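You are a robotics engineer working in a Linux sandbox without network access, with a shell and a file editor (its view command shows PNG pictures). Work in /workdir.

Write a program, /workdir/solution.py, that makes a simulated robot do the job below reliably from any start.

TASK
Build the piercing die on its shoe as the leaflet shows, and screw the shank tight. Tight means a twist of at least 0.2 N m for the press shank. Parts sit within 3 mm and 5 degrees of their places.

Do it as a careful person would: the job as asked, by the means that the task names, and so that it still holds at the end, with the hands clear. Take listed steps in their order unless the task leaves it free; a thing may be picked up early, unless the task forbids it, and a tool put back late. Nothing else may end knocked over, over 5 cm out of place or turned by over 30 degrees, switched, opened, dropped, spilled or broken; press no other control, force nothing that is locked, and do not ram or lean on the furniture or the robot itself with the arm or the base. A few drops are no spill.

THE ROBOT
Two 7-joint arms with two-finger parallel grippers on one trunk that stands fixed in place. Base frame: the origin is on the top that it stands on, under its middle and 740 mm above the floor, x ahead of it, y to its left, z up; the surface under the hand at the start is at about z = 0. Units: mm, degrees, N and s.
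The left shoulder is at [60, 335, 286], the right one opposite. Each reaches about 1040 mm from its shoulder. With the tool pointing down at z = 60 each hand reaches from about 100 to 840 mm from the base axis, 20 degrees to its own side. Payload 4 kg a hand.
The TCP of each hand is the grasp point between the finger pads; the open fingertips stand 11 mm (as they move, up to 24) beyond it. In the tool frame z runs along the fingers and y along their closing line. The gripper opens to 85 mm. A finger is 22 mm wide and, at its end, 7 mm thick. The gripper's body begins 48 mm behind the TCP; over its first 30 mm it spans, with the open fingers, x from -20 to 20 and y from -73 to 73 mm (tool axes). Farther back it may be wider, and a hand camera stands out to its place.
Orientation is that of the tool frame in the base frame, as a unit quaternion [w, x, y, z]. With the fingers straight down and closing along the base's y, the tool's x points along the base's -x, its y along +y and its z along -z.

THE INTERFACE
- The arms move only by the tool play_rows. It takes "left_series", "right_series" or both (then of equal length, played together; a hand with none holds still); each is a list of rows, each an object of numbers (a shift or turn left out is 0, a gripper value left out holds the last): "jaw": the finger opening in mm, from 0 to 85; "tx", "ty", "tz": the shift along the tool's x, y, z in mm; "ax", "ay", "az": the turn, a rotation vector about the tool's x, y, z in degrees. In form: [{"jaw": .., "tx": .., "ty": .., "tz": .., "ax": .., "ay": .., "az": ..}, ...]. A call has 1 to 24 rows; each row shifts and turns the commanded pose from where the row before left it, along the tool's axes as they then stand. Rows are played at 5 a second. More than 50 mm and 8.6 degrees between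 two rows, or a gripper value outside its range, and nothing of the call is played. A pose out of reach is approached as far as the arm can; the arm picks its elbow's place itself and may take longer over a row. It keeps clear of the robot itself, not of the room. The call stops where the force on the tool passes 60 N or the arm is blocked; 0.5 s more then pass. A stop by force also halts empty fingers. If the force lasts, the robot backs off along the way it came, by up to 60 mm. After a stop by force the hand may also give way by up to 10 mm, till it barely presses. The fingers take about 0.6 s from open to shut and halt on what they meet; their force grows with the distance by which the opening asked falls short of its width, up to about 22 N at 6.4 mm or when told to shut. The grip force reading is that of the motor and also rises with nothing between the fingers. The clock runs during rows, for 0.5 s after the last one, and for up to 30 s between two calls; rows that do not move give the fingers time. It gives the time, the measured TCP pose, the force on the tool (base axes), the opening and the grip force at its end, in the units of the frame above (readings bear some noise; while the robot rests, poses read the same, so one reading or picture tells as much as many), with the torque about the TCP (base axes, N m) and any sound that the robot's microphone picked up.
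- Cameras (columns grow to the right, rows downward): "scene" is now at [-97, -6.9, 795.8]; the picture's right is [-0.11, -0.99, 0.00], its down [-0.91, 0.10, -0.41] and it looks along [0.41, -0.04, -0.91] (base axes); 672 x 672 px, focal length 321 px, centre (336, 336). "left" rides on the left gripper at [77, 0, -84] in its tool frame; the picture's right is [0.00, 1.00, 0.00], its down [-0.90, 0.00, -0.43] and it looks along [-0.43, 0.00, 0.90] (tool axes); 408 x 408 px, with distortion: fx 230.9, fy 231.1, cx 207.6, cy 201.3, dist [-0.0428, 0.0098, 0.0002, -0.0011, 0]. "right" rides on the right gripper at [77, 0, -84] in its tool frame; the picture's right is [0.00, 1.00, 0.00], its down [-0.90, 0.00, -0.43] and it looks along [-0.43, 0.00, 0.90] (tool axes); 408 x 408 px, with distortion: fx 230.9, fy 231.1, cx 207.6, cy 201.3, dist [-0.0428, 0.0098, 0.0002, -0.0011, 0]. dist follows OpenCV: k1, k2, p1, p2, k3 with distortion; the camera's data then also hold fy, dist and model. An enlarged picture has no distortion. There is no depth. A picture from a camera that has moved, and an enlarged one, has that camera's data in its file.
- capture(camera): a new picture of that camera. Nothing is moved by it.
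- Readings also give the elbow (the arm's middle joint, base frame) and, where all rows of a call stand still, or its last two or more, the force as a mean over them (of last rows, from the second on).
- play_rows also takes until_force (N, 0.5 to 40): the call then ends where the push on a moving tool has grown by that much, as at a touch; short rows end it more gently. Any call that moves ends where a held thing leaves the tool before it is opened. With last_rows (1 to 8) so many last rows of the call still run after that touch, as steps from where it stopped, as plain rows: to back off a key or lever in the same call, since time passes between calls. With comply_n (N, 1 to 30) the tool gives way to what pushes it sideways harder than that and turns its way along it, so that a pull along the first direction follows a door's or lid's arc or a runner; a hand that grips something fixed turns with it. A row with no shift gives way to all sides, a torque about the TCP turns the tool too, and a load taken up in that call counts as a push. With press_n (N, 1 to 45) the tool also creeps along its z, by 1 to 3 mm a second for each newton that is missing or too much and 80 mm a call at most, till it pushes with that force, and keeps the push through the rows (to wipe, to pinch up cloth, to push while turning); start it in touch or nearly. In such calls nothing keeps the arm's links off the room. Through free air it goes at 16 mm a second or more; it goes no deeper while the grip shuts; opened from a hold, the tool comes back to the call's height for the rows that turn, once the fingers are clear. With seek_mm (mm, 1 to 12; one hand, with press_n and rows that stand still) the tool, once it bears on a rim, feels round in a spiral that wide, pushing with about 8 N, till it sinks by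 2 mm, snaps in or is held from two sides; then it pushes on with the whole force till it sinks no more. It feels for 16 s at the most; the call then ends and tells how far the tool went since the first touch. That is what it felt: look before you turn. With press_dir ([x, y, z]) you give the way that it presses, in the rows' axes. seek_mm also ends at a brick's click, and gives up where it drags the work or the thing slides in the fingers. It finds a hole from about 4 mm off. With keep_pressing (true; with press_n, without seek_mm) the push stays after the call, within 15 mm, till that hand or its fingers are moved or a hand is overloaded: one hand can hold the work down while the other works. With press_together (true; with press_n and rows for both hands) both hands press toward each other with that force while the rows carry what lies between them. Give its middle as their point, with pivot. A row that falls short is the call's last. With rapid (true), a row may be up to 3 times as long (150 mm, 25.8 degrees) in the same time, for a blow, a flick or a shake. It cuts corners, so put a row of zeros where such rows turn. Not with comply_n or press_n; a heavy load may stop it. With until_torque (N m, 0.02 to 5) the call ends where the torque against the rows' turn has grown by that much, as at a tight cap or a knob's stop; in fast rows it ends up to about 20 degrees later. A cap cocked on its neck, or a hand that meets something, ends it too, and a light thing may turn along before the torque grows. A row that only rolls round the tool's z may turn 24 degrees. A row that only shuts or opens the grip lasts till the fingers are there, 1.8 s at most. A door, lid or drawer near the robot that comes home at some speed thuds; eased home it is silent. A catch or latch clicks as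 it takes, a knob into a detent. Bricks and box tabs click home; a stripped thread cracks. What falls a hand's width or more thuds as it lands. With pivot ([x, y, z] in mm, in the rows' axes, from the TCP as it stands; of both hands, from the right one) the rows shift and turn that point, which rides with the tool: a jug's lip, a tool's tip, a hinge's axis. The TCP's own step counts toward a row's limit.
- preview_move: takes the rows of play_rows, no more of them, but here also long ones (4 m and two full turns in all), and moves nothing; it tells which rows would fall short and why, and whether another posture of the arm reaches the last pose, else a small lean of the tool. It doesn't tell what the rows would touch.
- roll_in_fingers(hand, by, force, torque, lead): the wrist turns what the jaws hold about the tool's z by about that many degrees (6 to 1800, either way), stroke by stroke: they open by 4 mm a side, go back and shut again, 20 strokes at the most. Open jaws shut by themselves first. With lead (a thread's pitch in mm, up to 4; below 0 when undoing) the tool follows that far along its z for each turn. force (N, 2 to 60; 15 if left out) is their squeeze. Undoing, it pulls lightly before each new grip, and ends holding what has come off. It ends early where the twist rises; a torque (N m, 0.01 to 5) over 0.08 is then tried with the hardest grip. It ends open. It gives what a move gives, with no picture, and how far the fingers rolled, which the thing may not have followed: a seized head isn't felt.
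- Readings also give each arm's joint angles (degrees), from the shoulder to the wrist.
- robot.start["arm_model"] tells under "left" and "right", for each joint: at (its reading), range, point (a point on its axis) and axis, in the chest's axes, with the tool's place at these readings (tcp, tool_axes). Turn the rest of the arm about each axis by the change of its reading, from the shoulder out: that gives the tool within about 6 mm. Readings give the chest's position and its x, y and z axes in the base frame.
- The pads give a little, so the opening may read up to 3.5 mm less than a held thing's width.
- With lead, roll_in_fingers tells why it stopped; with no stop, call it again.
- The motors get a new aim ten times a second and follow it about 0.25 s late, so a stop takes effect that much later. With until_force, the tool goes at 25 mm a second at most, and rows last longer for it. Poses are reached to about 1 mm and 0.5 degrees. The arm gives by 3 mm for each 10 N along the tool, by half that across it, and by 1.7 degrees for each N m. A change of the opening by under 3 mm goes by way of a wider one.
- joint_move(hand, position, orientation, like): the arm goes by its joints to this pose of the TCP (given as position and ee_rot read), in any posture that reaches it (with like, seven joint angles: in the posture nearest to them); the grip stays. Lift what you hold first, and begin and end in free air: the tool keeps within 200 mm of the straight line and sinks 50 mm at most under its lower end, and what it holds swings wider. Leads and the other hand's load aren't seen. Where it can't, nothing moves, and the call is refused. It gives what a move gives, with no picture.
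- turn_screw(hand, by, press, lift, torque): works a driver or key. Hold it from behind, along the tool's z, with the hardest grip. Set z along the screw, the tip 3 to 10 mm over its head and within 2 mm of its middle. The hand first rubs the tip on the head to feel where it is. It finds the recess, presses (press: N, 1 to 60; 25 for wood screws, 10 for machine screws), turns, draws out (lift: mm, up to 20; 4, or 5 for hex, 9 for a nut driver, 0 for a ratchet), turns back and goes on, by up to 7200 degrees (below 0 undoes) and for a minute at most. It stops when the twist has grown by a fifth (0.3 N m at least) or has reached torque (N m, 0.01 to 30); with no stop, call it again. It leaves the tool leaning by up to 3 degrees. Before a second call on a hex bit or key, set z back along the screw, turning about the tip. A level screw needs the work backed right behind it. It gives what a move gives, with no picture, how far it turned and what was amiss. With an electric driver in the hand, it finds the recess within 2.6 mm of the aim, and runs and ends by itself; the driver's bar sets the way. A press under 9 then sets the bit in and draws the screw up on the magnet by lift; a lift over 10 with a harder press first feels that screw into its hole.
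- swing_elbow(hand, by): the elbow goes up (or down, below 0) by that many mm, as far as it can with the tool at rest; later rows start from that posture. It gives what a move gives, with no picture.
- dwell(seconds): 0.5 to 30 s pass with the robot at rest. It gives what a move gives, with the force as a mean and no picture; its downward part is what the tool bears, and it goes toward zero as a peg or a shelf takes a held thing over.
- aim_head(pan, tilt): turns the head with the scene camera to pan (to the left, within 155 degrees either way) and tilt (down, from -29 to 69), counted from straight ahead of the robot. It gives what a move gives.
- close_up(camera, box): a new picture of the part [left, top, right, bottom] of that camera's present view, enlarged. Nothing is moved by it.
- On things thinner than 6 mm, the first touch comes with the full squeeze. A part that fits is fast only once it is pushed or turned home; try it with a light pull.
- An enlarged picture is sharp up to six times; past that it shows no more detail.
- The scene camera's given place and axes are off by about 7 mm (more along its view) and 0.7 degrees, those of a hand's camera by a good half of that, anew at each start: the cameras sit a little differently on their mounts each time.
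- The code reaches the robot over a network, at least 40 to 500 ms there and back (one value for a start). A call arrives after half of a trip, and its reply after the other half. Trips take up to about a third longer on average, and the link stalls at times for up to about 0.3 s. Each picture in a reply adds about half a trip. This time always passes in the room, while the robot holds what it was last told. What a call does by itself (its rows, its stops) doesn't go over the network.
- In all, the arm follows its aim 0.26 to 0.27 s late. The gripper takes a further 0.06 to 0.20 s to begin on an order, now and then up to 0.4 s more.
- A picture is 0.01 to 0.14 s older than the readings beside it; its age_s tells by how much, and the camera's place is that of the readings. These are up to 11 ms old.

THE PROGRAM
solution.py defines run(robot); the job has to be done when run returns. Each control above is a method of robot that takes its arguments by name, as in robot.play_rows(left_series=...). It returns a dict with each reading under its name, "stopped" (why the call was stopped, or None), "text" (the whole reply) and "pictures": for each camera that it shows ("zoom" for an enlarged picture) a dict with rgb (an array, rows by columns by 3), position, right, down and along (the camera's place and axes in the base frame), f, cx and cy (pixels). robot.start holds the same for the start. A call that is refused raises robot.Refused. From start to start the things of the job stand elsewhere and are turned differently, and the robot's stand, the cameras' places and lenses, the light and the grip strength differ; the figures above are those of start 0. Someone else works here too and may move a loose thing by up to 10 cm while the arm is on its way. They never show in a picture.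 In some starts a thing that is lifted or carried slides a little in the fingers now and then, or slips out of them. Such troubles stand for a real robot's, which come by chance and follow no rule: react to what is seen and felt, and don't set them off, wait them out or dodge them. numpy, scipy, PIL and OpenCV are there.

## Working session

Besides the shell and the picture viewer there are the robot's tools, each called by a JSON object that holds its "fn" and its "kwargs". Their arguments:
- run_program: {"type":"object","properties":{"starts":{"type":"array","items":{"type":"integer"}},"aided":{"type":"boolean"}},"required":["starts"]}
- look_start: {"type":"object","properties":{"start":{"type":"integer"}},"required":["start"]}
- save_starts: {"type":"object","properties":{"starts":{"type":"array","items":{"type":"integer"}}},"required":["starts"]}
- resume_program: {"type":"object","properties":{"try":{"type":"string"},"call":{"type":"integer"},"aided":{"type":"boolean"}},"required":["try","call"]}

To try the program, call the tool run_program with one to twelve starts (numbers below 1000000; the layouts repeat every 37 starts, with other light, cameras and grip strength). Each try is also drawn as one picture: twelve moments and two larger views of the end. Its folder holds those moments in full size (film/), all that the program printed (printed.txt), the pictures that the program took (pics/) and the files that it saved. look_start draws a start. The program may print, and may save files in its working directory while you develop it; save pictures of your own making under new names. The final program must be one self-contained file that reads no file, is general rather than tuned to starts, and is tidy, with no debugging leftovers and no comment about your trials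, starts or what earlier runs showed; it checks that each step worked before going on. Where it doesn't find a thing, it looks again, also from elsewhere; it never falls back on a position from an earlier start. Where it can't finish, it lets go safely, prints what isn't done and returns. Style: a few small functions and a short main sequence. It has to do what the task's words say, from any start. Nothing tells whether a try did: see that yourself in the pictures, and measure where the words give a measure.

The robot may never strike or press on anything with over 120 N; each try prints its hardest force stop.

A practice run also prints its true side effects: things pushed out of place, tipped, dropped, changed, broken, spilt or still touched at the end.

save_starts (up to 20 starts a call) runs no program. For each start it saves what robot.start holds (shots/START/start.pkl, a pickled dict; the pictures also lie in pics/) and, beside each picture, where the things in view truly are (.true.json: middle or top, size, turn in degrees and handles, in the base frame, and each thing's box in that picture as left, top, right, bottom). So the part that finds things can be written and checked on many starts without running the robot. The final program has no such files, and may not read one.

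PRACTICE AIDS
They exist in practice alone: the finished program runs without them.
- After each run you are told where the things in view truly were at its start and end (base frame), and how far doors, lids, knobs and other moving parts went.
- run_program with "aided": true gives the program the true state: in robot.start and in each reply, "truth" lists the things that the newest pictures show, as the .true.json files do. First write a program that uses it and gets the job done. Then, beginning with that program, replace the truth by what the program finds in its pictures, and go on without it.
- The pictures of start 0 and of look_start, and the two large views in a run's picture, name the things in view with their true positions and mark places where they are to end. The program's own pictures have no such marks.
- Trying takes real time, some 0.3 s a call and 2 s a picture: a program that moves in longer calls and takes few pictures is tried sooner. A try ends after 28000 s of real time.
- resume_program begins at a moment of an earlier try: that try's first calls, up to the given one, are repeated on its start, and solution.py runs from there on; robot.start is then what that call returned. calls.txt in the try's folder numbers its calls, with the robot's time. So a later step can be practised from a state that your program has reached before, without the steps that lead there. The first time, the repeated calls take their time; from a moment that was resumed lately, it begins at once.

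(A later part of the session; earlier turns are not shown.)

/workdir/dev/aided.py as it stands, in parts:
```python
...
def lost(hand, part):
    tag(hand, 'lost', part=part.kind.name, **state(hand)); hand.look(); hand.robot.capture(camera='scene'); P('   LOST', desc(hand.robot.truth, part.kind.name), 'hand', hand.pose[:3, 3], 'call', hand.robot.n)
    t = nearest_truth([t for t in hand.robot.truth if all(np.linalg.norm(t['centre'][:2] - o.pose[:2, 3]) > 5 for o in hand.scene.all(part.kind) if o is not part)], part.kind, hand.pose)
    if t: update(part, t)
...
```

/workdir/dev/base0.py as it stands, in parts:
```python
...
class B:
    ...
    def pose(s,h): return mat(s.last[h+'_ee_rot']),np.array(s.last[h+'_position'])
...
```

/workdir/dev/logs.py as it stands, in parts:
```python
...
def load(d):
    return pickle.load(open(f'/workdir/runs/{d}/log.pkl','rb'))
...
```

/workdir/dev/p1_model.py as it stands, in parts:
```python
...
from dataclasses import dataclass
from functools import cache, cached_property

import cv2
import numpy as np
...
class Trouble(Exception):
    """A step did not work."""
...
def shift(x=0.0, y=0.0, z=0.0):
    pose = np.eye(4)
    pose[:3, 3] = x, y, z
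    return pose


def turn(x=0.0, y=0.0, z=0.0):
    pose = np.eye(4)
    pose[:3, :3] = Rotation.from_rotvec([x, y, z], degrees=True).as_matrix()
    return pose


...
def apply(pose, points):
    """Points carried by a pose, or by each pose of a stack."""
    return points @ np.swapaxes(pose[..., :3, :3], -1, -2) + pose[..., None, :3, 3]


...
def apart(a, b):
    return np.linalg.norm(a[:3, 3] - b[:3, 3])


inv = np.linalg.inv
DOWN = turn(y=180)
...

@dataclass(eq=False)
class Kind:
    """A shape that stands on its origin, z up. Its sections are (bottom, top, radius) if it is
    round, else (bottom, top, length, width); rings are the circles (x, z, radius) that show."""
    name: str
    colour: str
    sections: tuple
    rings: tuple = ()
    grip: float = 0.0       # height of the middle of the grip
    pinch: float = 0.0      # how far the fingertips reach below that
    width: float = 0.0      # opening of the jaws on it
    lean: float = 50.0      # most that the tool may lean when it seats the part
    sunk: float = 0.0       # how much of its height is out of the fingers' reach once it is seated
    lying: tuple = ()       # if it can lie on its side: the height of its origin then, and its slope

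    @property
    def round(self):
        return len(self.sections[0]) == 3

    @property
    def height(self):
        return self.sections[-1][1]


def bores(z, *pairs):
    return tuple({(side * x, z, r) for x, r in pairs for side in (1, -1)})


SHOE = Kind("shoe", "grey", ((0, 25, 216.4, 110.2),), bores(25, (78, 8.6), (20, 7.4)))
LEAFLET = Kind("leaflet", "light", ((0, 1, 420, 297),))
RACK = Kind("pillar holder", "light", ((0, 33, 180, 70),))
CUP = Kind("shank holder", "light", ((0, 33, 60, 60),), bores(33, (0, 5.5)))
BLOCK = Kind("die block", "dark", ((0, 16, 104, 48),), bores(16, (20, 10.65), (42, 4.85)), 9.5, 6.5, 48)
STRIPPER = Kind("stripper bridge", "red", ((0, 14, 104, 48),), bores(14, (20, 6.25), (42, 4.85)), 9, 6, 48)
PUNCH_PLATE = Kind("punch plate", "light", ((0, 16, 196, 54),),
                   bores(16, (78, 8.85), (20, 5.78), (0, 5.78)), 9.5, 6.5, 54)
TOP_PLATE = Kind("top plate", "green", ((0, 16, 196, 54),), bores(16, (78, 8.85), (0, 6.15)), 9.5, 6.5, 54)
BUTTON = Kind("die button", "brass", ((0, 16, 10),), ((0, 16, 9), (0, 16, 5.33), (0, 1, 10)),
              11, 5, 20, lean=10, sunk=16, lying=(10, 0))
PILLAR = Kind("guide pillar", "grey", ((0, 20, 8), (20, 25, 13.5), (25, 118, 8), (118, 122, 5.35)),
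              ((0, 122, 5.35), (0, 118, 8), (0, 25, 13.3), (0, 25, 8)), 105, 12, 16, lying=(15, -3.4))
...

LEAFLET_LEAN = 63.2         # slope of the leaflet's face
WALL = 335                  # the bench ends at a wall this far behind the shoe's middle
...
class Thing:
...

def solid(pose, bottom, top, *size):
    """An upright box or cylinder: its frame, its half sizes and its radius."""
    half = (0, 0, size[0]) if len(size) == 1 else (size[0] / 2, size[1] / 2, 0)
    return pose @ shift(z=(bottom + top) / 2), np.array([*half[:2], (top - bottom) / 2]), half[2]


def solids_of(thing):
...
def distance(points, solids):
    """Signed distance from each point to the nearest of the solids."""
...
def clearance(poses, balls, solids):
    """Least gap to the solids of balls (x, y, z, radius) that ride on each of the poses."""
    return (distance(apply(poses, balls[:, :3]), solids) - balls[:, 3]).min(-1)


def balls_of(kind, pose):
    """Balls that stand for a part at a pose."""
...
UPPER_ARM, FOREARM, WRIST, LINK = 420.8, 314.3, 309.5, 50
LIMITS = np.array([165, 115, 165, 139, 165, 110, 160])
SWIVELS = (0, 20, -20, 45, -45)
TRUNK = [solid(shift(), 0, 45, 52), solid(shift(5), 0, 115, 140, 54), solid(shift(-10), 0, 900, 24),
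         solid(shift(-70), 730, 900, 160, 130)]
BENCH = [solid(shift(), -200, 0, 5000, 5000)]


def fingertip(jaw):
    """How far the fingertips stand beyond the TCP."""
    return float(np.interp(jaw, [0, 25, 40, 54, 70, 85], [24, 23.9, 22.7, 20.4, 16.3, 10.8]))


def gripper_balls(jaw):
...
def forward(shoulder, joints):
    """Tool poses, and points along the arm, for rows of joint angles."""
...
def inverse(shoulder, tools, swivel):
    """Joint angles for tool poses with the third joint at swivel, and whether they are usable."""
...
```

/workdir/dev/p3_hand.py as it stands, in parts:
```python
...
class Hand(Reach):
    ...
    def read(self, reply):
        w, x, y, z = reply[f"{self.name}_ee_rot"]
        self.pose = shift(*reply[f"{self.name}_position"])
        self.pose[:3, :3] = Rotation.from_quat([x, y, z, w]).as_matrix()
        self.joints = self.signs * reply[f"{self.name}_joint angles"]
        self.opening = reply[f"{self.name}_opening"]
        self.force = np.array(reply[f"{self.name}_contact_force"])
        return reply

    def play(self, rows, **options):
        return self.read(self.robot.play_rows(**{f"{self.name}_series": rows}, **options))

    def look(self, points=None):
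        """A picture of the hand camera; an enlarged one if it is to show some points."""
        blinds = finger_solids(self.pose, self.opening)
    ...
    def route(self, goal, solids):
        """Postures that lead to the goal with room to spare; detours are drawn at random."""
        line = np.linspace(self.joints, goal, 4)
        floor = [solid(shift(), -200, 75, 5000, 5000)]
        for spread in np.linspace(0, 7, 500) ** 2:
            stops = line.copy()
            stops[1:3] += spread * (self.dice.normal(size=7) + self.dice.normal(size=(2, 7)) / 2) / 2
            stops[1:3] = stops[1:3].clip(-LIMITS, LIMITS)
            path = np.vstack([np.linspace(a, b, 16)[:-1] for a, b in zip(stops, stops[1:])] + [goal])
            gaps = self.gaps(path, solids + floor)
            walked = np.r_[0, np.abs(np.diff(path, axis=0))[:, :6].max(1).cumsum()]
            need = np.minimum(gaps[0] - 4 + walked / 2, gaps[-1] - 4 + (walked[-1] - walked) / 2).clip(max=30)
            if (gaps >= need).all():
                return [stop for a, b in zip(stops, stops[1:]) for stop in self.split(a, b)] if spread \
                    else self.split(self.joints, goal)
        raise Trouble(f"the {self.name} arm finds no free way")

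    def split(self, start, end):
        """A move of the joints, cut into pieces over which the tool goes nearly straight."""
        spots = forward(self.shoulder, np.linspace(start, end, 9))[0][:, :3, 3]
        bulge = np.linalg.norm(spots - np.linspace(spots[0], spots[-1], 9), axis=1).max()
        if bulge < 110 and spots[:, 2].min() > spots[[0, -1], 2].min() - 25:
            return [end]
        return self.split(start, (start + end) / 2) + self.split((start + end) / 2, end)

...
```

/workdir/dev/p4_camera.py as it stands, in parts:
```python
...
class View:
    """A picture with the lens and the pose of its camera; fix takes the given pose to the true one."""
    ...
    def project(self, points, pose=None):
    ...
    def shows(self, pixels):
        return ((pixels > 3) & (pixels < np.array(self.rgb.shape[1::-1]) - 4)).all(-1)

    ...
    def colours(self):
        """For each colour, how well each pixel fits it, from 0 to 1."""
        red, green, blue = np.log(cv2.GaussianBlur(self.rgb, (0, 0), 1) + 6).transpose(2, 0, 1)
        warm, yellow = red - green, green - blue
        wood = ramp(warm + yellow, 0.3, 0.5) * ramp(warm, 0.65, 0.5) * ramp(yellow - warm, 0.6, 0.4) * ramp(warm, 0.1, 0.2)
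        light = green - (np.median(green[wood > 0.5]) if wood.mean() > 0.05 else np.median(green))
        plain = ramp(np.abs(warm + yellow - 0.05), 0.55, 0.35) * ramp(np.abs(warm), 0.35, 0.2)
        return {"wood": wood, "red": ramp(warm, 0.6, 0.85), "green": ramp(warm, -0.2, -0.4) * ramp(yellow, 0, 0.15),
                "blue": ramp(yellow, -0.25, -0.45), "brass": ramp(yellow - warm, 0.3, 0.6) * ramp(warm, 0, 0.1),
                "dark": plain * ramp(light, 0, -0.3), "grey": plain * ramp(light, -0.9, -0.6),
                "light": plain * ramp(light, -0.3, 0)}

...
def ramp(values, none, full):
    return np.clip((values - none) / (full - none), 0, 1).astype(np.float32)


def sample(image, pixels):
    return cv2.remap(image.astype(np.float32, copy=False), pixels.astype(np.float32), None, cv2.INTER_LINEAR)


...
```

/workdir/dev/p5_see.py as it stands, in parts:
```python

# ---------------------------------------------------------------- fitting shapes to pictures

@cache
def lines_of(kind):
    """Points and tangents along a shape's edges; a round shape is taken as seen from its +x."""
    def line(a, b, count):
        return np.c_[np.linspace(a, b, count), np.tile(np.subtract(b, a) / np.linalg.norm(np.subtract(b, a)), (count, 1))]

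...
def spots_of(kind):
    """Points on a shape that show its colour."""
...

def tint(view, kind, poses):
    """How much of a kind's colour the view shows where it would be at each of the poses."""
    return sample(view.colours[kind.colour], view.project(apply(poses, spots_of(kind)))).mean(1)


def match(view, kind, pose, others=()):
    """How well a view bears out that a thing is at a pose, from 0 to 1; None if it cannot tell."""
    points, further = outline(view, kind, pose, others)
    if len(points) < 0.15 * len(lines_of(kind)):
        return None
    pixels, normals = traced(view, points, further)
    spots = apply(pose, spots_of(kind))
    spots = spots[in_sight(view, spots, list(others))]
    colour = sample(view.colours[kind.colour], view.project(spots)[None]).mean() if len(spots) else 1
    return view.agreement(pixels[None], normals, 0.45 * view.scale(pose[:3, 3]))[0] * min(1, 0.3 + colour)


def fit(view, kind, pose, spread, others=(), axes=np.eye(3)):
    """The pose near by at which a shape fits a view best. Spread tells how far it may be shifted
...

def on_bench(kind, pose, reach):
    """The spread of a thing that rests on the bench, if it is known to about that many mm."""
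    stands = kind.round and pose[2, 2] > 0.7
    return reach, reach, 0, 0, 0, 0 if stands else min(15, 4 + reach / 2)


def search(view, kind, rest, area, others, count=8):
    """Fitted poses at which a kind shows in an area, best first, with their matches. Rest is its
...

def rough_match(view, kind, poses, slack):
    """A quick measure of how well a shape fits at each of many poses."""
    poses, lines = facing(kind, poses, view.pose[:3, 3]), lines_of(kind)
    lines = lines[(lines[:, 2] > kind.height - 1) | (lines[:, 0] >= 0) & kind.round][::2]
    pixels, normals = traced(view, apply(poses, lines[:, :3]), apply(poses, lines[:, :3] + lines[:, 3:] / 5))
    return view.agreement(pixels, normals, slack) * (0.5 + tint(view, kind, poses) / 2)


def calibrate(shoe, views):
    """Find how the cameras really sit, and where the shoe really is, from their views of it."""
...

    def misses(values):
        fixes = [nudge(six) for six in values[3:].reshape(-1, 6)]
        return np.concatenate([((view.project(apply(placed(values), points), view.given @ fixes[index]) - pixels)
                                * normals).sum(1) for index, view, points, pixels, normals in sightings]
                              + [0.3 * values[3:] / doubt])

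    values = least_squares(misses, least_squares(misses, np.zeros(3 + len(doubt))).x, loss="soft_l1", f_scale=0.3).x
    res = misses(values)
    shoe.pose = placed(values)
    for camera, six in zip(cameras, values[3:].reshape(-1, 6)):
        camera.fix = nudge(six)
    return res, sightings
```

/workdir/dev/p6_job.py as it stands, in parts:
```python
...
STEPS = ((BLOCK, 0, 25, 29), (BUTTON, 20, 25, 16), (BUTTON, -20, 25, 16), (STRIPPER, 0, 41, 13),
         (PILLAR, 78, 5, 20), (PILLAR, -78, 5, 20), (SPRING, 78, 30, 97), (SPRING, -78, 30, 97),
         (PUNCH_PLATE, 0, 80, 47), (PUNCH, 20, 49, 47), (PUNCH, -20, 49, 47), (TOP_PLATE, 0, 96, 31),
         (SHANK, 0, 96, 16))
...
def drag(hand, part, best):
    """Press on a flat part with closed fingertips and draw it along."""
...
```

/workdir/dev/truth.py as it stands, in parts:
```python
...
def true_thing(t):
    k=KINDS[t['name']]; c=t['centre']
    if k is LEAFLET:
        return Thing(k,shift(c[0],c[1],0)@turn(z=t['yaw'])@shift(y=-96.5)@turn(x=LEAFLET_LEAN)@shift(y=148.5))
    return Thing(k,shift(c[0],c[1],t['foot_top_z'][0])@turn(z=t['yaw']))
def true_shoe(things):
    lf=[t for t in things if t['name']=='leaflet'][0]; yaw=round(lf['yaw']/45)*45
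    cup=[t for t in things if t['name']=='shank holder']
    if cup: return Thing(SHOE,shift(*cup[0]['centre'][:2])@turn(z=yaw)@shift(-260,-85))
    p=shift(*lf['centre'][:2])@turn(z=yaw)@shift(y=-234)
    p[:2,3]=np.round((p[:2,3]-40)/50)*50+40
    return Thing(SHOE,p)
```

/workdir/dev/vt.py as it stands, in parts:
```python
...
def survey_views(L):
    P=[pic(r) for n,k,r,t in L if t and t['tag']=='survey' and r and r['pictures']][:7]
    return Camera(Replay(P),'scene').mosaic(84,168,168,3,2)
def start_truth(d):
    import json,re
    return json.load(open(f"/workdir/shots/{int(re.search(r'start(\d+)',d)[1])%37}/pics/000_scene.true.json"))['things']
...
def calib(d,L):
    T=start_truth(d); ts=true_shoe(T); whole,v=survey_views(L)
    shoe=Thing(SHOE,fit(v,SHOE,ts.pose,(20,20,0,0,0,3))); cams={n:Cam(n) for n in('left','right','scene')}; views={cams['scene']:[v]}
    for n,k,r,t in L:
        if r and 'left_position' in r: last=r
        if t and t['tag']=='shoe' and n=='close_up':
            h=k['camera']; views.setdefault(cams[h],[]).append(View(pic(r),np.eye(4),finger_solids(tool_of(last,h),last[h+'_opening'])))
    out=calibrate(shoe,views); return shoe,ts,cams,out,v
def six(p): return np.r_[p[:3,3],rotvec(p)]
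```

```bash
cd /workdir; python3 - <<'E'
import re
def sub(p,a,b,n=1):
    s=open(p).read(); assert s.count(a)>=1,(p,a); open(p,'w').write(s.replace(a,b) if n==0 else s.replace(a,b,n))
p='dev/p1_model.py'
s=open(p).read()
a=s.index('@dataclass(eq=False)\nclass Kind'); b=s.index('LEAFLET_LEAN')
s=s[:a]+'''@dataclass(eq=False)
class Kind:
    """A shape that stands on its origin, z up. Its sections are (bottom, top, radius) if it is
    round, else (bottom, top, length, width); rings are the circles (x, z, radius) that show."""
    name: str
    colour: str
    sections: tuple
    rings: tuple = ()
    grip: float = 0.0       # height of the middle of the grip
    pinch: float = 0.0      # how far the fingertips reach below that
    width: float = 0.0      # opening of the jaws on it
    weight: float = 0.5     # in N
    count: int = 1          # how many of them there are
    lean: float = 50.0      # most that the tool may lean when it seats the part
    sunk: float = 0.0       # how much of its height is out of the fingers' reach once it is seated
    lying: tuple = ()       # if it has fallen over: the height of its origin, its slope and its grip

    @property
    def round(self):
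        return len(self.sections[0]) == 3

    @property
    def height(self):
        return self.sections[-1][1]

    @property
    def on_its_side(self):
        return shift(z=self.lying[0]) @ turn(y=90 - self.lying[1])


def bores(z, *pairs):
    return tuple({(side * x, z, r) for x, r in pairs for side in (1, -1)})


SHOE = Kind("shoe", "grey", ((0, 25, 216.4, 110.2),), bores(25, (78, 8.6), (20, 7.4)))
LEAFLET = Kind("leaflet", "light", ((0, 1, 420, 297),))
RACK = Kind("pillar holder", "light", ((0, 33, 180, 70),))
CUP = Kind("shank holder", "light", ((0, 33, 60, 60),), bores(33, (0, 5.5)))
BLOCK = Kind("die block", "dark", ((0, 16, 104, 48),), bores(16, (20, 10.65), (42, 4.85)), 9.5, 6.5, 48, 5.2)
STRIPPER = Kind("stripper bridge", "red", ((0, 14, 104, 48),), bores(14, (20, 6.25), (42, 4.85)), 9, 6, 48, 1.7)
PUNCH_PLATE = Kind("punch plate", "light", ((0, 16, 196, 54),),
                   bores(16, (78, 8.85), (20, 5.7), (0, 5.7)), 9.5, 6.5, 54, 4)
TOP_PLATE = Kind("top plate", "green", ((0, 16, 196, 54),), bores(16, (78, 8.85), (0, 6.15)), 9.5, 6.5, 54, 4)
BUTTON = Kind("die button", "brass", ((0, 16, 10),), ((0, 16, 9), (0, 16, 5.33), (0, 1, 9.8)),
              11, 5, 20, count=2, lean=10, sunk=16, lying=(10, 0, 11))
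PILLAR = Kind("guide pillar", "grey", ((0, 20, 8), (20, 25, 13.5), (25, 118, 8), (118, 122, 5.35)),
              ((0, 122, 5.35), (0, 118, 8), (0, 25, 13.3), (0, 25, 8)), 105, 12, 16, 2.1, 2, lying=(15, -3.4, 80))
SPRING = Kind("die spring", "blue", ((0, 50, 13),), ((0, 50, 13), (0, 50, 8.75), (0, 0, 13)),
              37, 11, 27, count=2, lying=(13, 0, 34))
PUNCH = Kind("round punch", "dark", ((0, 47, 4.9), (47, 57, 7.4)), ((0, 56.2, 7.4), (0, 47, 7.4), (0, 0.5, 4.8)),
             52, 11, 15, count=2, sunk=47, lying=(4.9, 3, 53))
SHANK = Kind("press shank", "grey", ((0, 26, 4.7), (26, 38, 14.3), (38, 68, 12.4)),
             ((0, 68, 11.4), (0, 51.5, 12.4), (0, 1, 4.4)), 56, 11, 25, 1.7, lying=(14.9, -2, 57))
LOOSE = (RACK, CUP, TOP_PLATE, STRIPPER, PUNCH_PLATE, BLOCK, SPRING, BUTTON, PILLAR, SHANK, PUNCH)

PILLAR_IN_RACK = 13         # height of a pillar's foot in its holder
'''+s[b:]
s=s.replace('''def solid(pose, bottom''','''def upright(pose):
    return pose[2, 2] > 0.7


def solid(pose, bottom''',1)
open(p,'w').write(s)

p='dev/p4_camera.py'
sub(p,'''        warm, yellow = red - green, green - blue
        wood = ramp''','''        warm, yellow = red - green, green - blue
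        bench = (np.abs(warm - 0.3) < 0.17) & (np.abs(yellow - 0.42) < 0.22)
        if bench.mean() > 0.05:     # take out the colour cast, which the bench gives away
            warm, yellow = warm - np.median(warm[bench]) + 0.26, yellow - np.median(yellow[bench]) + 0.37
        wood = ramp''')
sub(p,'"dark": plain * ramp(light, 0, -0.3)','"dark": plain * ramp(light, 0.1, -0.2)')
E
cat > dev/p2_plan.py <<'E'


# ---------------------------------------------------------------- planning

CARRY = 160                 # height of a part's foot while it is carried
PARKED = np.array([0, -30, 0, 85, 0, 100, 0], float)


class Scene:
    """What is known to stand on the bench."""

    def __init__(self):
        self.things, self.bench = [], None
        self.refuted = []       # things that were not where they had seemed to be

    def all(self, kind):
        return [thing for thing in self.things if thing.kind is kind]

    def lacks(self, kind):
        return len(self.all(kind)) < kind.count

    def solids(self, but=None):
        return [each for thing in self.things if thing is not but for each in solids_of(thing)]

    def room(self):
        """The leaflet and the wall behind it."""
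        leaflet, shoe = self.all(LEAFLET)[0], self.all(SHOE)[0]
        side = np.sign((inv(shoe.pose) @ leaflet.pose)[1, 3])
        return solids_of(leaflet) + [solid(shoe.pose @ shift(y=side * (WALL + 500)), 0, 2000, 5000, 1000)]


def points_on(box, step, margin=0):
    """A grid of points over the top of a box, at z = 0."""
    frame, (x, y, _), _ = box
    grid = np.mgrid[margin - x:x - margin:step, margin - y:y - margin:step, 0:1].reshape(3, -1).T
    return apply(frame, grid) * [1, 1, 0]


def heading(pose):
    """Where a thing points on the bench: its length, or its top if it lies on its side."""
    axis = pose[:3, 0] if upright(pose) else pose[:3, 2]
    return np.degrees(np.arctan2(axis[1], axis[0]))


def spins(kind, pose):
    """The turns about its own axis that make no difference to a part."""
    return range(0, 360, 15 if kind.round and upright(pose) else 180)


def grasps(thing, lean):
    """Tool poses that hold a part, leaning by so much about the jaws' closing line."""
    kind, tip, tools = thing.kind, fingertip(thing.kind.width), []
    middle = (thing.pose @ shift(z=kind.grip if upright(thing.pose) else kind.lying[2]))[:3, 3]
    floor = thing.pose[2, 3] - (0 if upright(thing.pose) else kind.lying[0])
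    for angle in spins(kind, thing.pose):
        tool = turn(z=heading(thing.pose) + angle) @ DOWN @ turn(y=lean)
        tool[:3, 3] = middle - [0, 0, kind.pinch] - tool[:3, :3] @ [-np.clip(lean / 5, -8, 8), 0, tip]
        tool[2, 3] += max(0, floor + 2.2 - lowest_finger(tool, kind.width))
        tools.append(tool)
    return np.array(tools)


def lowest_finger(tool, jaw):
    return apply(tool, np.array([[x, 0, fingertip(jaw)] for x in (-11, 11)]))[:, 2].min()


def is_seat(goal):
    return goal[2, 3] > 0 and upright(goal)


def releases(kind, goal, grip):
    """Tool poses at which a part, held with this grip, is let go at its goal."""
    tools = np.array([goal @ turn(z=angle) @ inv(grip) for angle in (spins(kind, goal) if upright(goal) else [0])])
    short = (goal[2, 3] + kind.sunk) * is_seat(goal) + 1.8 - lowest_finger(tools[0], kind.width)
    return shift(z=max(0, short)) @ tools


@dataclass
class Option:
    """A tool pose, with the pose and the posture in which the arm hovers over it."""
    cost: float = np.inf
    tool: np.ndarray = None
    hover: np.ndarray = None
    joints: np.ndarray = None
    jaw: float = 0.0


class Reach:
    """What one arm can get to without touching anything."""

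    def __init__(self, side, scene):
        self.side, self.scene = side, scene
        self.shoulder = np.array([60, side * 332, 286], float)
        self.joints = PARKED * 1
        self.other_arm = [solid(shift(60, -side * 332), 0, 650, 55), solid(shift(55, -side * 332), 480, 900, 560, 160)]

    def room(self):
        return self.scene.room() + TRUNK + self.other_arm

    def costs(self, tools, rise, load=0.0):
        """For each pose the cost of going straight up from it by rise, and the posture up there."""
        best, joints = np.full(len(tools), np.inf), np.zeros((len(tools), 7))
        for swivel in SWIVELS:
            low, fine = inverse(self.shoulder, tools, swivel)
            high, fine_too = inverse(self.shoulder, shift(z=rise) @ tools, swivel)
            use = np.flatnonzero(fine & fine_too & (np.abs(high - low).max(1) < 60))
            if not len(use):
                continue
            both = np.stack([low[use], high[use]])
            links = forward(self.shoulder, both.reshape(-1, 7))[1]
            gap = distance(links, self.room() + BENCH).min(1).reshape(2, -1).min(0) - LINK
            cramped = (15 - (LIMITS - np.abs(both))).clip(0).sum(2) + (35 - both[..., 3]).clip(0)
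            cramped += 2 * (15 - np.abs(both[..., 5])).clip(0)
            moment = np.linalg.norm((19 * links[:len(use), 5] + 21 * links[:len(use), -1] + (12 + load) * tools[use, :3, 3]
                                     - (52 + load) * self.shoulder)[:, :2], axis=1) / 1000
            cost = (abs(swivel) / 20 + cramped.max(0) / 12 + (60 - gap).clip(0) / 15 + 5 * (moment - MOMENT).clip(0)
                    + np.abs(high[use] - self.joints).max(1) / 200)
            better = (gap > 15) & (cost < best[use])
            best[use[better]], joints[use[better]] = cost[better], high[use[better]]
        return best, joints

    def option(self, tools, jaws, rise, part=None):
        """The best of these tool poses, for jaws that open and shut there, round the part if any."""
        cost, joints = self.costs(tools, rise, part.kind.weight if part else 0) if len(tools) else ([], [])
        use = np.flatnonzero(np.isfinite(cost))
        if not len(use):
            return Option()
        balls = np.vstack([gripper_balls(jaw) for jaw in jaws])
        others = self.scene.solids(but=part) + self.room()
        own = clearance(tools[use], gripper_balls(max(jaws)), solids_of(part) if part else [])
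        gap = np.min([clearance(shift(z=z) @ tools[use], balls, others) for z in (10, rise / 2, rise)], 0)
        free = (clearance(tools[use], balls, others + BENCH) > 1.2) & (gap > 4) & (own > 2)
        cost = np.where(free, cost[use] + (18 - gap).clip(0) / 3, np.inf)
        best = np.argmin(cost)
        tool = tools[use[best]]
        return Option(cost[best], tool, shift(z=rise) @ tool, joints[use[best]], max(jaws))

    def pick(self, part, goal, lean, offset=0, height=CARRY, spare=18):
        """The best grip with this lean that does not leave the tool leaning too much at the goal."""
        kind = part.kind
        tools = shift(*offset * part.pose[:3, 0]) @ grasps(part, lean)
        tools = tools[-(goal @ inv(part.pose) @ tools)[:, 2, 2] > np.cos(np.radians(4 + (kind.lean if is_seat(goal) else 50)))]
        return self.option(tools, (kind.width, kind.width + spare), max(50, height - part.pose[2, 3]), part)

    def place(self, part, grip, goal):
        away, part.pose = part.pose, shift(z=-1000)
        width = part.kind.width
        option = self.option(releases(part.kind, goal, grip), (width, width + 10), CARRY - goal[2, 3])
        part.pose = away
        return option

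    def vantage(self, point, back, roll=None):
        """A pose that far back from a point, from which the hand camera sees it; and the wrist's roll there."""
        tools = np.array([shift(*point) @ turn(z=angle) @ DOWN @ turn(y=lean) @ shift(z=-back)
                          for angle in range(0, 360, 15) for lean in (0, 15, -15, 30, 45)])
        cost, joints = self.costs(tools, 0)
        cost += 40 * (1 + tools[:, 2, 2]) + (0 if roll is None else np.abs(joints[:, 6] - roll) / 10)
        cost[clearance(tools, gripper_balls(85), self.room() + self.scene.solids() + LOW_AIR) < 35] = np.inf
        best = np.argmin(cost)
        return Option(cost[best], tools[best], tools[best], joints[best])


@dataclass
class Plan:
    """An arm takes a part at a pick, and carries it to a goal or drags it there along a way."""
    cost: float = np.inf
    arm: Reach = None
    part: Thing = None
    pick: Option = None
    goal: np.ndarray = None
    way: np.ndarray = None


def ways_to_grip(kind):
    """Cost, lean, offset from the middle, height of the lift and spare opening; plainest first.
    A lean below zero turns the camera toward the bench."""
    offsets = (0,) if kind.round else (0, 22, -22) if kind.sections[0][2] < 150 else (0, 22, -22, 44, -44)
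    return sorted((abs(lean) / 7 + max(0, -20 - lean) / 8 + abs(offset) / 9 + extra, lean, offset, height, spare)
                  for lean in range(-50, 51, 10) for offset in offsets
                  for extra, height, spare in ((0, CARRY, 18), (6, 90, 11)))


def plan(arms, part, goal, limit=np.inf):
    """The arm and the pick that take a part to a goal at the least cost."""
    best = Plan(limit)
    for base, *way in ways_to_grip(part.kind):
        for rank, arm in enumerate(arms):
            cost = base + 1.5 * rank
            if cost >= best.cost:
                continue
            pick = arm.pick(part, goal, *way)
            cost += pick.cost
            if cost < best.cost:
                cost += arm.place(part, inv(pick.tool) @ part.pose, goal).cost
            if cost < best.cost:
                best = Plan(cost, arm, part, pick, goal)
    return best if best.arm else Plan()


def plan_from(pose, arms, part, seat, limit):
    """The plan that there would be if the part stood at that pose."""
    here, part.pose = part.pose, pose
    best = plan(arms, part, seat, limit)
    part.pose = here
    return best


def free_spots(scene, part):
    """Poses on the bench with room round them; one that has fallen over may stay on its side."""
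    kind = part.kind
    rests = [turn(z=angle) for angle in ((0,) if kind.round else (0, 60, 120))]
    if not upright(part.pose):
        rests = rests * (kind.height < 2 * kind.width) + [turn(z=angle) @ kind.on_its_side for angle in range(0, 360, 90)]
    spots = np.array([shift(*point) @ rest for point in points_on(scene.bench, 70, 100) for rest in rests])
    room = clearance(spots, balls_of(kind, np.eye(4)), scene.solids(but=part) + scene.room() + TRUNK)
    worth = room.clip(max=70) - np.array([apart(spot, shift(450)) / 8 - 40 * upright(spot) for spot in spots])
    return [spots[i] for i in np.argsort(-worth)[:60] if room[i] > 25]


def plan_halfway(arms, part, seat, limit):
    """How a part can be set down at a spot from where it can be taken to its seat."""
    if plan(arms, part, part.pose, limit).arm:
        for spot in free_spots(arms[0].scene, part):
            best = plan(arms, part, spot, limit) if plan_from(spot, arms, part, seat, 8 if upright(spot) else 20).arm else Plan()
            if best.arm:
                return best
    return Plan()


def trail(part, hitch, way):
    """The poses through which a flat part goes when it is drawn along at a point of its length."""
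    tail, poses = -(part.kind.sections[0][2] / 3.65) ** 2 / hitch, [part.pose]
    for _ in range(16):
        front, back = apply(poses[-1], np.array([[hitch, 0, 0], [tail, 0, 0]]))
        x, y, _ = (front + way / 16 - back) * np.sign(hitch)
        poses.append(shift(*front + way / 16) @ turn(z=np.degrees(np.arctan2(y, x))) @ shift(-hitch))
    return np.array(poses)


def plan_drag(arms, part, seat, limit):
    """How closed fingertips can draw a flat part to where it can be gripped."""
    scene, drags = arms[0].scene, []
    others, balls = scene.solids(but=part) + scene.room() + TRUNK, balls_of(part.kind, np.eye(4))
    middle = shift(*scene.all(SHOE)[0].pose[:2, 3] * 0.7)
    for hitch in () if part.kind.round else np.array([1, -1]) * (part.kind.sections[0][2] / 2 - 20):
        for way in (length * turn(z=angle)[:3, 0] for length in (45, 90, 140) for angle in range(0, 360, 30)):
            poses = trail(part, hitch, way)
            gaps = clearance(poses, balls, others)
            if gaps.min() > min(14, gaps[0] - 1) and apart(poses[-1], middle) < apart(part.pose, middle) + 10:
                drags.append((apart(poses[-1], middle) - 3 * min(gaps[-1], 40), hitch, way, poses[-1]))
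    for _, hitch, way, end in sorted(drags, key=lambda drag: drag[0]):
        touch = plan_touch(arms, part, (part.pose @ shift(hitch, 0, part.kind.height))[:3, 3], way)
        if touch.arm and plan_from(end, arms, part, seat, min(limit, 40) - 5).arm:
            touch.goal = end
            return touch
    return Plan()


def plan_touch(arms, part, spot, way):
    """How closed fingertips can be set on a spot of a part and moved along a way from there."""
    for lean in (0, 20, 35, 45, 52, 58):
        for arm in arms:
            x, y, _ = spot - arm.shoulder
            tools = np.array([turn(z=np.degrees(np.arctan2(y, x)) + angle + 90 + side * 90) @ DOWN @ turn(y=side * lean)
                              @ shift(side * 11 * np.sign(lean), 0, -24) for side in (1, -1) for angle in (0, 25, -25)])
            tools = shift(*spot + [0, 0, 3]) @ tools
            others = arm.scene.solids(but=part) + arm.room()
            clear = np.min([clearance(shift(*share * way) @ tools, gripper_balls(0), others)
                            for share in np.linspace(0, 1, 6)], 0) > 8
            clear &= np.isfinite(arm.costs(shift(*way) @ tools, 80)[0])
            option = arm.option(tools[clear], (0,), 90)
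            if option.cost < np.inf:
                return Plan(option.cost, arm, part, option, way=way)
    return Plan()


def decide(arms, parts, seat):
    """The plan that takes one of these parts to the seat, or else nearer to it."""
    for limit, planner, part in product((22, np.inf), (plan, plan_halfway, plan_drag), parts):
        best = planner(arms, part, seat, limit)
        if best.arm:
            return best
    raise Trouble(f"no hand can get at the {parts[0].kind.name}")
E
python3 - <<'E'
def sub(p,a,b,n=1):
    s=open(p).read(); assert s.count(a)>=1,(p,a); open(p,'w').write(s.replace(a,b) if n==0 else s.replace(a,b,n))
p='/workdir/dev/p1_model.py'
sub(p,"from functools import cache, cached_property\n","from functools import cache, cached_property\nfrom itertools import product\n")
sub(p,"SWIVELS = (0, 20, -20, 45, -45)\n","SWIVELS = (0, 20, -20, 45, -45)\nMOMENT = 33.5               # N m that the shoulder lifts with ease\n")
sub(p,"BENCH = [solid(shift(), -200, 0, 5000, 5000)]\n","BENCH = [solid(shift(), -200, 0, 5000, 5000)]\nLOW_AIR = [solid(shift(), -200, 108, 5000, 5000)]      # where there may be things that were not seen\n")
E
cat > /tmp/k.py <<'E'
for f in ('p1_model','p2_plan','truth'): exec(open(f'/workdir/dev/{f}.py').read())
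import json,time,sys,re
exec(re.search(r'^STEPS = .*?\)\)\n',open('/workdir/dev/p6_job.py').read(),re.S|re.M)[0])
np.set_printoptions(suppress=True,precision=0,linewidth=200)
def scene_of(s):
    T=json.load(open(f'/workdir/shots/{s}/pics/000_scene.true.json'))['things']
    sc=Scene(); sc.things=[true_thing(t) for t in T]+[true_shoe(T)]; shoe=sc.things[-1]
    if not sc.all(CUP): sc.things.append(Thing(CUP,shoe.pose@shift(260,85,0)))
    sc.bench=solid(shoe.pose@shift(y=-60),-200,0,1300,800)
    return sc,shoe
def desc(p):
    ln=np.degrees(np.arccos(-p.pick.tool[2,2].clip(-1,1)))*np.sign(p.pick.tool[2,0]); off=(inv(p.part.pose)@p.pick.tool@shift(z=20))[0,3]
    return f"{'L' if p.arm.side>0 else 'R'}{ln:.0f}/{off:.0f}/{p.cost:.0f}"
if __name__=='__main__':
  for s in map(int,sys.argv[1:]):
    sc,shoe=scene_of(s); arms=[Reach(1,sc),Reach(-1,sc)]; out=[]; t0=time.time()
    for kind,x,z,depth in STEPS:
        seat=shoe.pose@shift(x,0,z); nm=kind.name.split()[-1][:3] if kind not in(PUNCH_PLATE,TOP_PLATE) else kind.name[0]+'pl'
        for _ in range(4):
            t1=time.time(); parts=sorted([p for p in sc.all(kind) if not p.seated],key=lambda p:apart(p.pose,seat))
            try: p=decide(arms,parts,seat)
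            except Trouble: out.append(nm+':**NONE**'); parts[0].pose=seat; parts[0].seated=True; break
            if p.goal is not seat: out.append(f"{nm}:*{'drag' if p.way is not None else 'stage'} {desc(p)} {time.time()-t1:.0f}s*")
            elif p.cost>11: out.append(nm+':'+desc(p))
            p.arm.joints=p.pick.joints; arms=[p.arm]+[a for a in arms if a is not p.arm]; p.part.pose=p.goal
            if p.goal is seat: p.part.seated=True; break
    print(s,shoe.pose[:2,3],'%.0fs'%(time.time()-t0),' '.join(out),flush=True)
E
(python3 /tmp/k.py 0 2 4 6 8 10 12 14 16 18 > /tmp/k0.txt 2>&1 & python3 /tmp/k.py 1 3 5 7 9 11 13 15 17 19 > /tmp/k1.txt 2>&1; wait); sort -n /tmp/k0.txt /tmp/k1.txt
```

```text
0 [390. -40.] 12s 
1 [390.  10.] 12s 
2 [390.  10.] 17s but:*stage R30/-1/6 3s*
3 [390. -40.] 14s 
4 [590.  90.] 22s tpl:*drag L20/-69/2 9s* tpl:R40/6/12
5 [390. -90.] 13s 
6 [590.  90.] 19s tpl:*drag R45/75/2 7s* tpl:R50/17/14
7 [590.  90.] 140s blo:*drag R20/-29/5 7s* tpl:*drag L45/-77/3 82s* tpl:L50/-39/31
8 [590.  90.] 13s tpl:L50/-17/20
9 [390. -90.] 11s 
10 [590.  90.] 19s tpl:*drag R45/-73/2 6s* tpl:R40/-16/13
11 [540.  90.] 72s tpl:*drag L58/79/9 58s* tpl:*drag L35/75/2 4s*
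12 [510. -90.] 18s blo:*drag L35/-27/2 6s* blo:L40/-17/11
13 [590.  90.] 65s tpl:*drag L45/77/2 49s* tpl:*drag R35/72/2 5s*
14 [590.  90.] 84s but:*stage L30/1/8 3s* ppl:*drag R20/-76/2 5s* tpl:*drag L45/78/2 59s* tpl:*stage R50/39/22 6s*
15 [ 410. -141.] 7s blo:R-10/-20/12
16 [390. -90.] 11s 
17 [590.  90.] 12s tpl:*stage L40/-38/18 6s*
18 [340.  10.] 13s but:*stage R40/3/11 4s*
19 [390. -90.] 8s but:L-10/-1/12 ppl:R-40/6/11
```

```bash
cd /workdir; python3 - <<'E'
def sub(p,a,b,n=1):
    s=open(p).read(); assert s.count(a)>=1,(p,a); open(p,'w').write(s.replace(a,b) if n==0 else s.replace(a,b,n))
p='/workdir/dev/p3_hand.py'
sub(p,'''        self.force = np.array(reply[f"{self.name}_contact_force"])
        return reply
''','''        self.force = np.array(reply[f"{self.name}_contact_force"])
        self.torque = np.array(reply[f"{self.name}_ft_torque"])
        if self.part and self.opening < self.part.kind.width - 7:
            lost, self.part = self.part, None
            self.scene.things.remove(lost)
            raise Trouble(f"the {lost.kind.name} slipped out of the fingers")
        return reply
''')
sub(p,'''        floor = [solid(shift(), -200, 75, 5000, 5000)]
''','')
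sub(p,'self.gaps(path, solids + floor)','self.gaps(path, solids + LOW_AIR)')

p='/workdir/dev/p5_see.py'
s=open(p).read()
s=s.replace('def match(view, kind, pose, others=()):','def match(view, kind, pose, others=(), least=0.3):')
s=s.replace('if len(points) < 0.15 * len(lines_of(kind)):','if len(points) < least * len(lines_of(kind)):')
a=s.index('def on_bench('); b=s.index('def rough_match(')
s=s[:a]+'''def refit(view, kind, pose, reach, others):
    """The match and the pose of a thing that rests on a level face, if it is known to about that many mm."""
    pose = fit(view, kind, pose, (reach, reach, 0, 0, 0, 0 if kind.round and upright(pose) else min(15, 4 + reach / 2)), others)
    return match(view, kind, pose, others) or 0, pose


def search(view, kind, rest, support, others):
    """The matches and poses at which a kind shows over a support, best first; rest is its pose at the origin."""
    step, top = 3 if kind.round else 6, apply(rest, spots_of(kind)).mean(0)
    grid = points_on(support, step)
    pixels = view.project(grid + [0, 0, top[2]]).round().astype(int)
    grid, pixels = grid[view.shows(pixels)], pixels[view.shows(pixels)]
    if not len(grid):
        return []
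    scale = view.scale(np.median(grid, 0))
    grid = grid[cv2.GaussianBlur(view.colours[kind.colour], (0, 0), 4 * scale)[pixels[:, 1], pixels[:, 0]] > 0.3]
    grid = grid[distance(grid + [0, 0, top[2]], others) > 2]
    angles = range(0, 180, 5) if not kind.round else [0] if upright(rest) else range(0, 360, 8)
    poses, scores, found = [np.zeros((0, 4, 4))], [[]], []
    for angle, first in product(angles, range(0, len(grid), 4000)):
        trials = np.tile(turn(z=angle) @ shift(-top[0], -top[1]) @ rest, (len(grid[first:first + 4000]), 1, 1))
        trials[:, :3, 3] += grid[first:first + 4000]
        trials = trials[tint(view, kind, trials) > 0.5]
        if len(trials):
            poses.append(trials)
            scores.append(rough_match(view, kind, trials, 0.45 * step * scale))
    poses, scores = np.vstack(poses), np.concatenate(scores)
    while len(found) < 8 and len(poses) and scores.max() > 0.12:
        pose = poses[np.argmax(scores)]
        keep = np.linalg.norm(poses[:, :3, 3] - pose[:3, 3], axis=1) > 3 * step
        poses, scores = poses[keep], scores[keep]
        if fits_in(kind, pose, others):
            found.append(refit(view, kind, pose, step, others))
    return sorted(found, key=lambda each: -each[0])


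def fits_in(kind, pose, others):
    return clearance(pose[None], balls_of(kind, np.eye(4)), others)[0] > -7


'''+s[b:]
s=s.replace('''    res = misses(values)
''','').replace('''    return res, sightings
''','''

# ---------------------------------------------------------------- keeping track of the things

def bench_in(view):
    """The bench top as a box: the largest patch of wood that a view shows."""
    wood = cv2.erode((view.colours["wood"] > 0.5).astype(np.uint8), np.ones((5, 5)))
    count, labels, sizes, _ = cv2.connectedComponentsWithStats(wood)
    if count < 2:
        raise Trouble("the bench is not in view")
    grid = points_on(solid(shift(500), 0, 0, 1600, 1800), 10)
    patch = sample(labels == 1 + np.argmax(sizes[1:, cv2.CC_STAT_AREA]), view.project(grid)[:, None])[:, 0] > 0.5
    middle, size, angle = cv2.minAreaRect(grid[patch, :2].astype(np.float32))
    return solid(shift(*middle) @ turn(z=angle), -200, 0, *size)


def leaflet_in(view, shoe):
    """The pose of the leaflet, which leans on its stand at one of the shoe's long sides."""
    poses = np.array([shoe @ turn(z=angle) @ shift(y=135) @ turn(x=LEAFLET_LEAN) @ shift(y=148) for angle in (0, 180)])
    return fit(view, LEAFLET, poses[np.argmax(tint(view, LEAFLET, poses))], (70, 40, 0, 0, 0, 5), axes=shoe[:3, :3])


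def rests_of(scene, kind):
    """How a kind may rest, likeliest first: its pose at the origin, and the thing that bears it, if any."""
    if kind is PILLAR:
        yield shift(z=PILLAR_IN_RACK), next(iter(scene.all(RACK)), None)
    flat = [thing for thing in scene.things if kind.width and not thing.kind.round and upright(thing.pose)]
    for bearer in [None] + flat:
        level = shift(z=bearer.pose[2, 3] + bearer.kind.height if bearer else 0)
        yield level, bearer
        if kind.lying:
            yield level @ kind.on_its_side, bearer


def discover(scene, view, kind):
    """Add to the scene the things of a kind that it lacks and that the view shows."""
    for rest, bearer in rests_of(scene, kind):
        if not scene.lacks(kind):
            return
        support = solids_of(bearer)[0] if bearer else scene.bench
        for score, pose in search(view, kind, rest, support, scene.solids(but=bearer) + TRUNK):
            score -= 0.1 * sum(thing.kind is kind and apart(thing.pose, pose) < 15 for thing in scene.refuted)
            if score > SEEN and scene.lacks(kind) and fits_in(kind, pose, scene.solids(but=bearer)):
                scene.things.append(Thing(kind, pose))


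def review(scene, view):
    """Bring what is known of the loose things into line with a view."""
    for thing in [thing for thing in scene.things if thing.kind in LOOSE and not thing.seated]:
        others = scene.solids(but=thing)
        if match(view, thing.kind, thing.pose, others) is not None:
            score, pose = refit(view, thing.kind, thing.pose, 12, others)
            if score > SEEN - 0.1:
                thing.pose = pose
            elif tint(view, thing.kind, thing.pose[None], "wood")[0] > 0.3:
                scene.things.remove(thing)
    for kind in LOOSE:
        discover(scene, view, kind)
''')
s=s.replace('''def tint(view, kind, poses):
    """How much of a kind's colour the view shows where it would be at each of the poses."""
    return sample(view.colours[kind.colour], ''','''def tint(view, kind, poses, colour=None):
    """How much of a kind's colour, or of another, the view shows where it would be at each of the poses."""
    return sample(view.colours[colour or kind.colour], ''')
s=s.replace('''fitting shapes to pictures

''','''fitting shapes to pictures

SEEN = 0.6                  # the match from which a thing counts as found


''')
open(p,'w').write(s)
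E
python3 - <<'E'
p='/workdir/dev/vt.py'; s=open(p).read()
s=s.replace("out=calibrate(shoe,views); return shoe,ts,cams,out,v","calibrate(shoe,views); return shoe,ts,cams,(0,0),v")
open(p,'w').write(s)
E
cat > /tmp/t8.py <<'E'
exec(open('/workdir/dev/vt.py').read())
import json
for s in list(range(20))+list(range(37,57)):
    S=pickle.load(open(f'/workdir/shots/{s}/start.pkl','rb')); T=json.load(open(f'/workdir/shots/{s}/pics/000_scene.true.json'))['things']
    v=View(S['pictures']['scene'],np.eye(4)); shoe=true_shoe(T); lf=[true_thing(t) for t in T if t['name']=='leaflet'][0]
    b=bench_in(v); g=shift(5,-6)@shoe.pose@turn(z=180)
    p=leaflet_in(v,g)
    poses = np.array([shoe.pose @ turn(z=angle) @ shift(y=135) @ turn(x=LEAFLET_LEAN) @ shift(y=148) for angle in (0, 180)])
    print(s,(inv(shoe.pose)@b[0])[:2,3].round(),b[1][:2].round(),'leaf',six(inv(shoe.pose)@p@inv(lf.pose)@shoe.pose)[[0,1,5]].round(),(10*tint(v,LEAFLET,poses)).round(),end=' | ' if s%2==0 else '\n')
E
python3 /tmp/t8.py
```

```text
0 [-15. -70.] [635. 400.] leaf [-9.  0.  1.] [9. 0.] | 1 [ 15. -60.] [400. 635.] leaf [12.  7.  0.] [9. 1.]
2 [  0. -50.] [640. 400.] leaf [-1. 11. -0.] [9. 0.] | 3 [ -5. -55.] [395. 635.] leaf [-8. 17. -0.] [7. 0.]
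4 [-15. -65.] [635. 395.] leaf [-11.  -1.   2.] [8. 2.] | 5 [ 20. -70.] [640. 400.] leaf [22.  6.  1.] [9. 1.]
6 [ -5. -60.] [400. 645.] leaf [-1.  2. -2.] [9. 1.] | 7 [ 15. -65.] [405. 655.] leaf [12.  5. -1.] [9. 3.]
8 [-41. -50.] [607. 396.] leaf [-10.   5.   1.] [9. 4.] | 9 [-30. -65.] [640. 395.] leaf [-28.   8.  -2.] [9. 1.]
10 [  5. -65.] [395. 645.] leaf [ 3. -2. -0.] [9. 0.] | 11 [-75. -65.] [505. 395.] leaf [ 7. -9. -0.] [8. 3.]
12 [ 15. -65.] [635. 395.] leaf [ 6. -3. -2.] [10.  3.] | 13 [ 19. -58.] [652. 401.] leaf [12.  8. -1.] [4. 2.]
14 [-25. -55.] [405. 635.] leaf [-19.   1.  -0.] [8. 1.] | 15 [ -8. -42.] [403. 643.] leaf [-1. 19. -0.] [3. 1.]
16 [-10. -75.] [640. 395.] leaf [-3.  0.  1.] [10.  0.] | 17 [-20. -60.] [400. 630.] leaf [-14.   0.  -1.] [9. 2.]
18 [  0. -50.] [400. 640.] leaf [-3. 12. -1.] [6. 0.] | 19 [ -5. -75.] [645. 395.] leaf [-4. -7. -1.] [9. 1.]
37 [ 15. -70.] [635. 400.] leaf [13. -7.  2.] [10.  0.]
38 [ -5. -60.] [405. 648.] leaf [-4.  9.  0.] [9. 1.] | 39 [ -0. -55.] [640. 405.] leaf [-10.  14.  -3.] [9. 1.]
40 [-15. -65.] [635. 395.] leaf [-9.  2. -0.] [10.  0.] | 41 [-14. -67.] [402. 641.] leaf [-2.  9.  0.] [10.  3.]
42 [ 25. -75.] [655. 405.] leaf [20. -2.  0.] [10.  1.] | 43 [-15. -55.] [395. 635.] leaf [-21.  -2.   2.] [6. 1.]
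44 [-25. -60.] [400. 635.] leaf [-7. 17.  1.] [9. 3.] | 45 [-175.  -50.] [400. 485.] leaf [  32.   14. -179.] [6. 3.]
46 [ 25. -55.] [410. 658.] leaf [34. 37.  2.] [4. 1.] | 47 [ 15. -50.] [655. 400.] leaf [ 8. 16. -1.] [4. 1.]
48 [ 45. -60.] [400. 645.] leaf [-4.  7. -2.] [7. 4.] | 49 [  5. -65.] [395. 645.] leaf [ 9.  1. -0.] [9. 3.]
50 [ -0. -55.] [648. 395.] leaf [ 3. 15.  3.] [5. 3.] | 51 [ 15. -50.] [400. 655.] leaf [   5.   -4. -178.] [3. 3.]
52 [ -5. -65.] [404. 647.] leaf [16. 14.  1.] [10.  2.] | 53 [  5. -70.] [390. 635.] leaf [ 6. -6.  1.] [10.  0.]
54 [ 30. -60.] [400. 660.] leaf [22. 18.  0.] [10.  1.] | 55 [-10. -70.] [630. 390.] leaf [-15. -12.  -0.] [9. 1.]
56 [ 13. -66.] [646. 403.] leaf [ 6. 16. -1.] [8. 2.] | 
```

```bash
cd /workdir; python3 - <<'E'
def sub(p,a,b,n=1):
    s=open(p).read(); assert s.count(a)>=1,(p,a); open(p,'w').write(s.replace(a,b) if n==0 else s.replace(a,b,n))
p='/workdir/dev/p5_see.py'
sub(p,'''    return fit(view, LEAFLET, poses[np.argmax(tint(view, LEAFLET, poses))], (70''','''    wood = sample(view.colours["wood"], view.project(apply(poses, points_on(solid(shift(), 0, 0, 340, 200), 20))))
    return fit(view, LEAFLET, poses[np.argmin(wood.mean(1))], (70''')
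E
python3 /tmp/t8.py | grep -o 'leaf \[[^]]*\]' | tr -d 'leaf[]' | python3 -c "
import sys,numpy as np
a=np.array([[float(x) for x in l.split()] for l in sys.stdin]); print(a.min(0),a.max(0))"
cat > /tmp/t9.py <<'E'
exec(open('/workdir/dev/vt.py').read())
for d in sys.argv[1:]:
    L=load(d); shoe,ts,cams,_,v=calib(d,L); whole,v=survey_views(L); T=start_truth(d); tr=[true_thing(t) for t in T]
    sc=Scene(); sc.bench=bench_in(whole); t0=time.time()
    f=search(v,SHOE,shift(),sc.bench,TRUNK); print(d,'shoe',['%.2f/%.0f'%(m,apart(p,ts.pose)) for m,p in f[:4]],'%.0fs'%(time.time()-t0))
    lf=leaflet_in(whole,f[0][1]); print('  leaflet',apart(lf,[t for t in tr if t.kind is LEAFLET][0].pose).round())
    sc.things=[shoe,Thing(LEAFLET,lf)]; v.pose=v.given@cams['scene'].fix; t0=time.time()
    review(sc,v); print('  %.0fs'%(time.time()-t0),[k.name for k in LOOSE if sc.lacks(k)],' '.join('%s %.1f'%(t.kind.name.split()[-1][:3],min([apart(t.pose,q.pose) for q in tr if q.kind is t.kind]+[999])) for t in sc.things[2:]))
    out=[]; t0=time.time()
    for kind in LOOSE:
        best=(0,)
        for rest,bearer in rests_of(sc,kind):
            for m,p in search(v,kind,rest,solids_of(bearer)[0] if bearer else sc.bench,sc.solids(but=bearer)+TRUNK):
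                if fits_in(kind,p,sc.solids(but=bearer)) and m>best[0]: best=(m,'U' if upright(p) else 'L',bearer and bearer.kind.name[:5])
        if best[0]>.3: out.append('%s %.2f %s %s'%(kind.name,*best))
    print('  false',' | '.join(out),'%.0fs'%(time.time()-t0))
E
(python3 /tmp/t9.py 012_start0 012_start2 > /tmp/k0.txt 2>&1 & python3 /tmp/t9.py 012_start6 012_start12 > /tmp/k1.txt 2>&1; wait); cat /tmp/k0.txt /tmp/k1.txt
```

```text
[-28. -12.  -3.] [34. 37.  3.]
Still running in the background as job /tmp/bash_jobs.1000/dca6d89adbaf (pid 3170).
```

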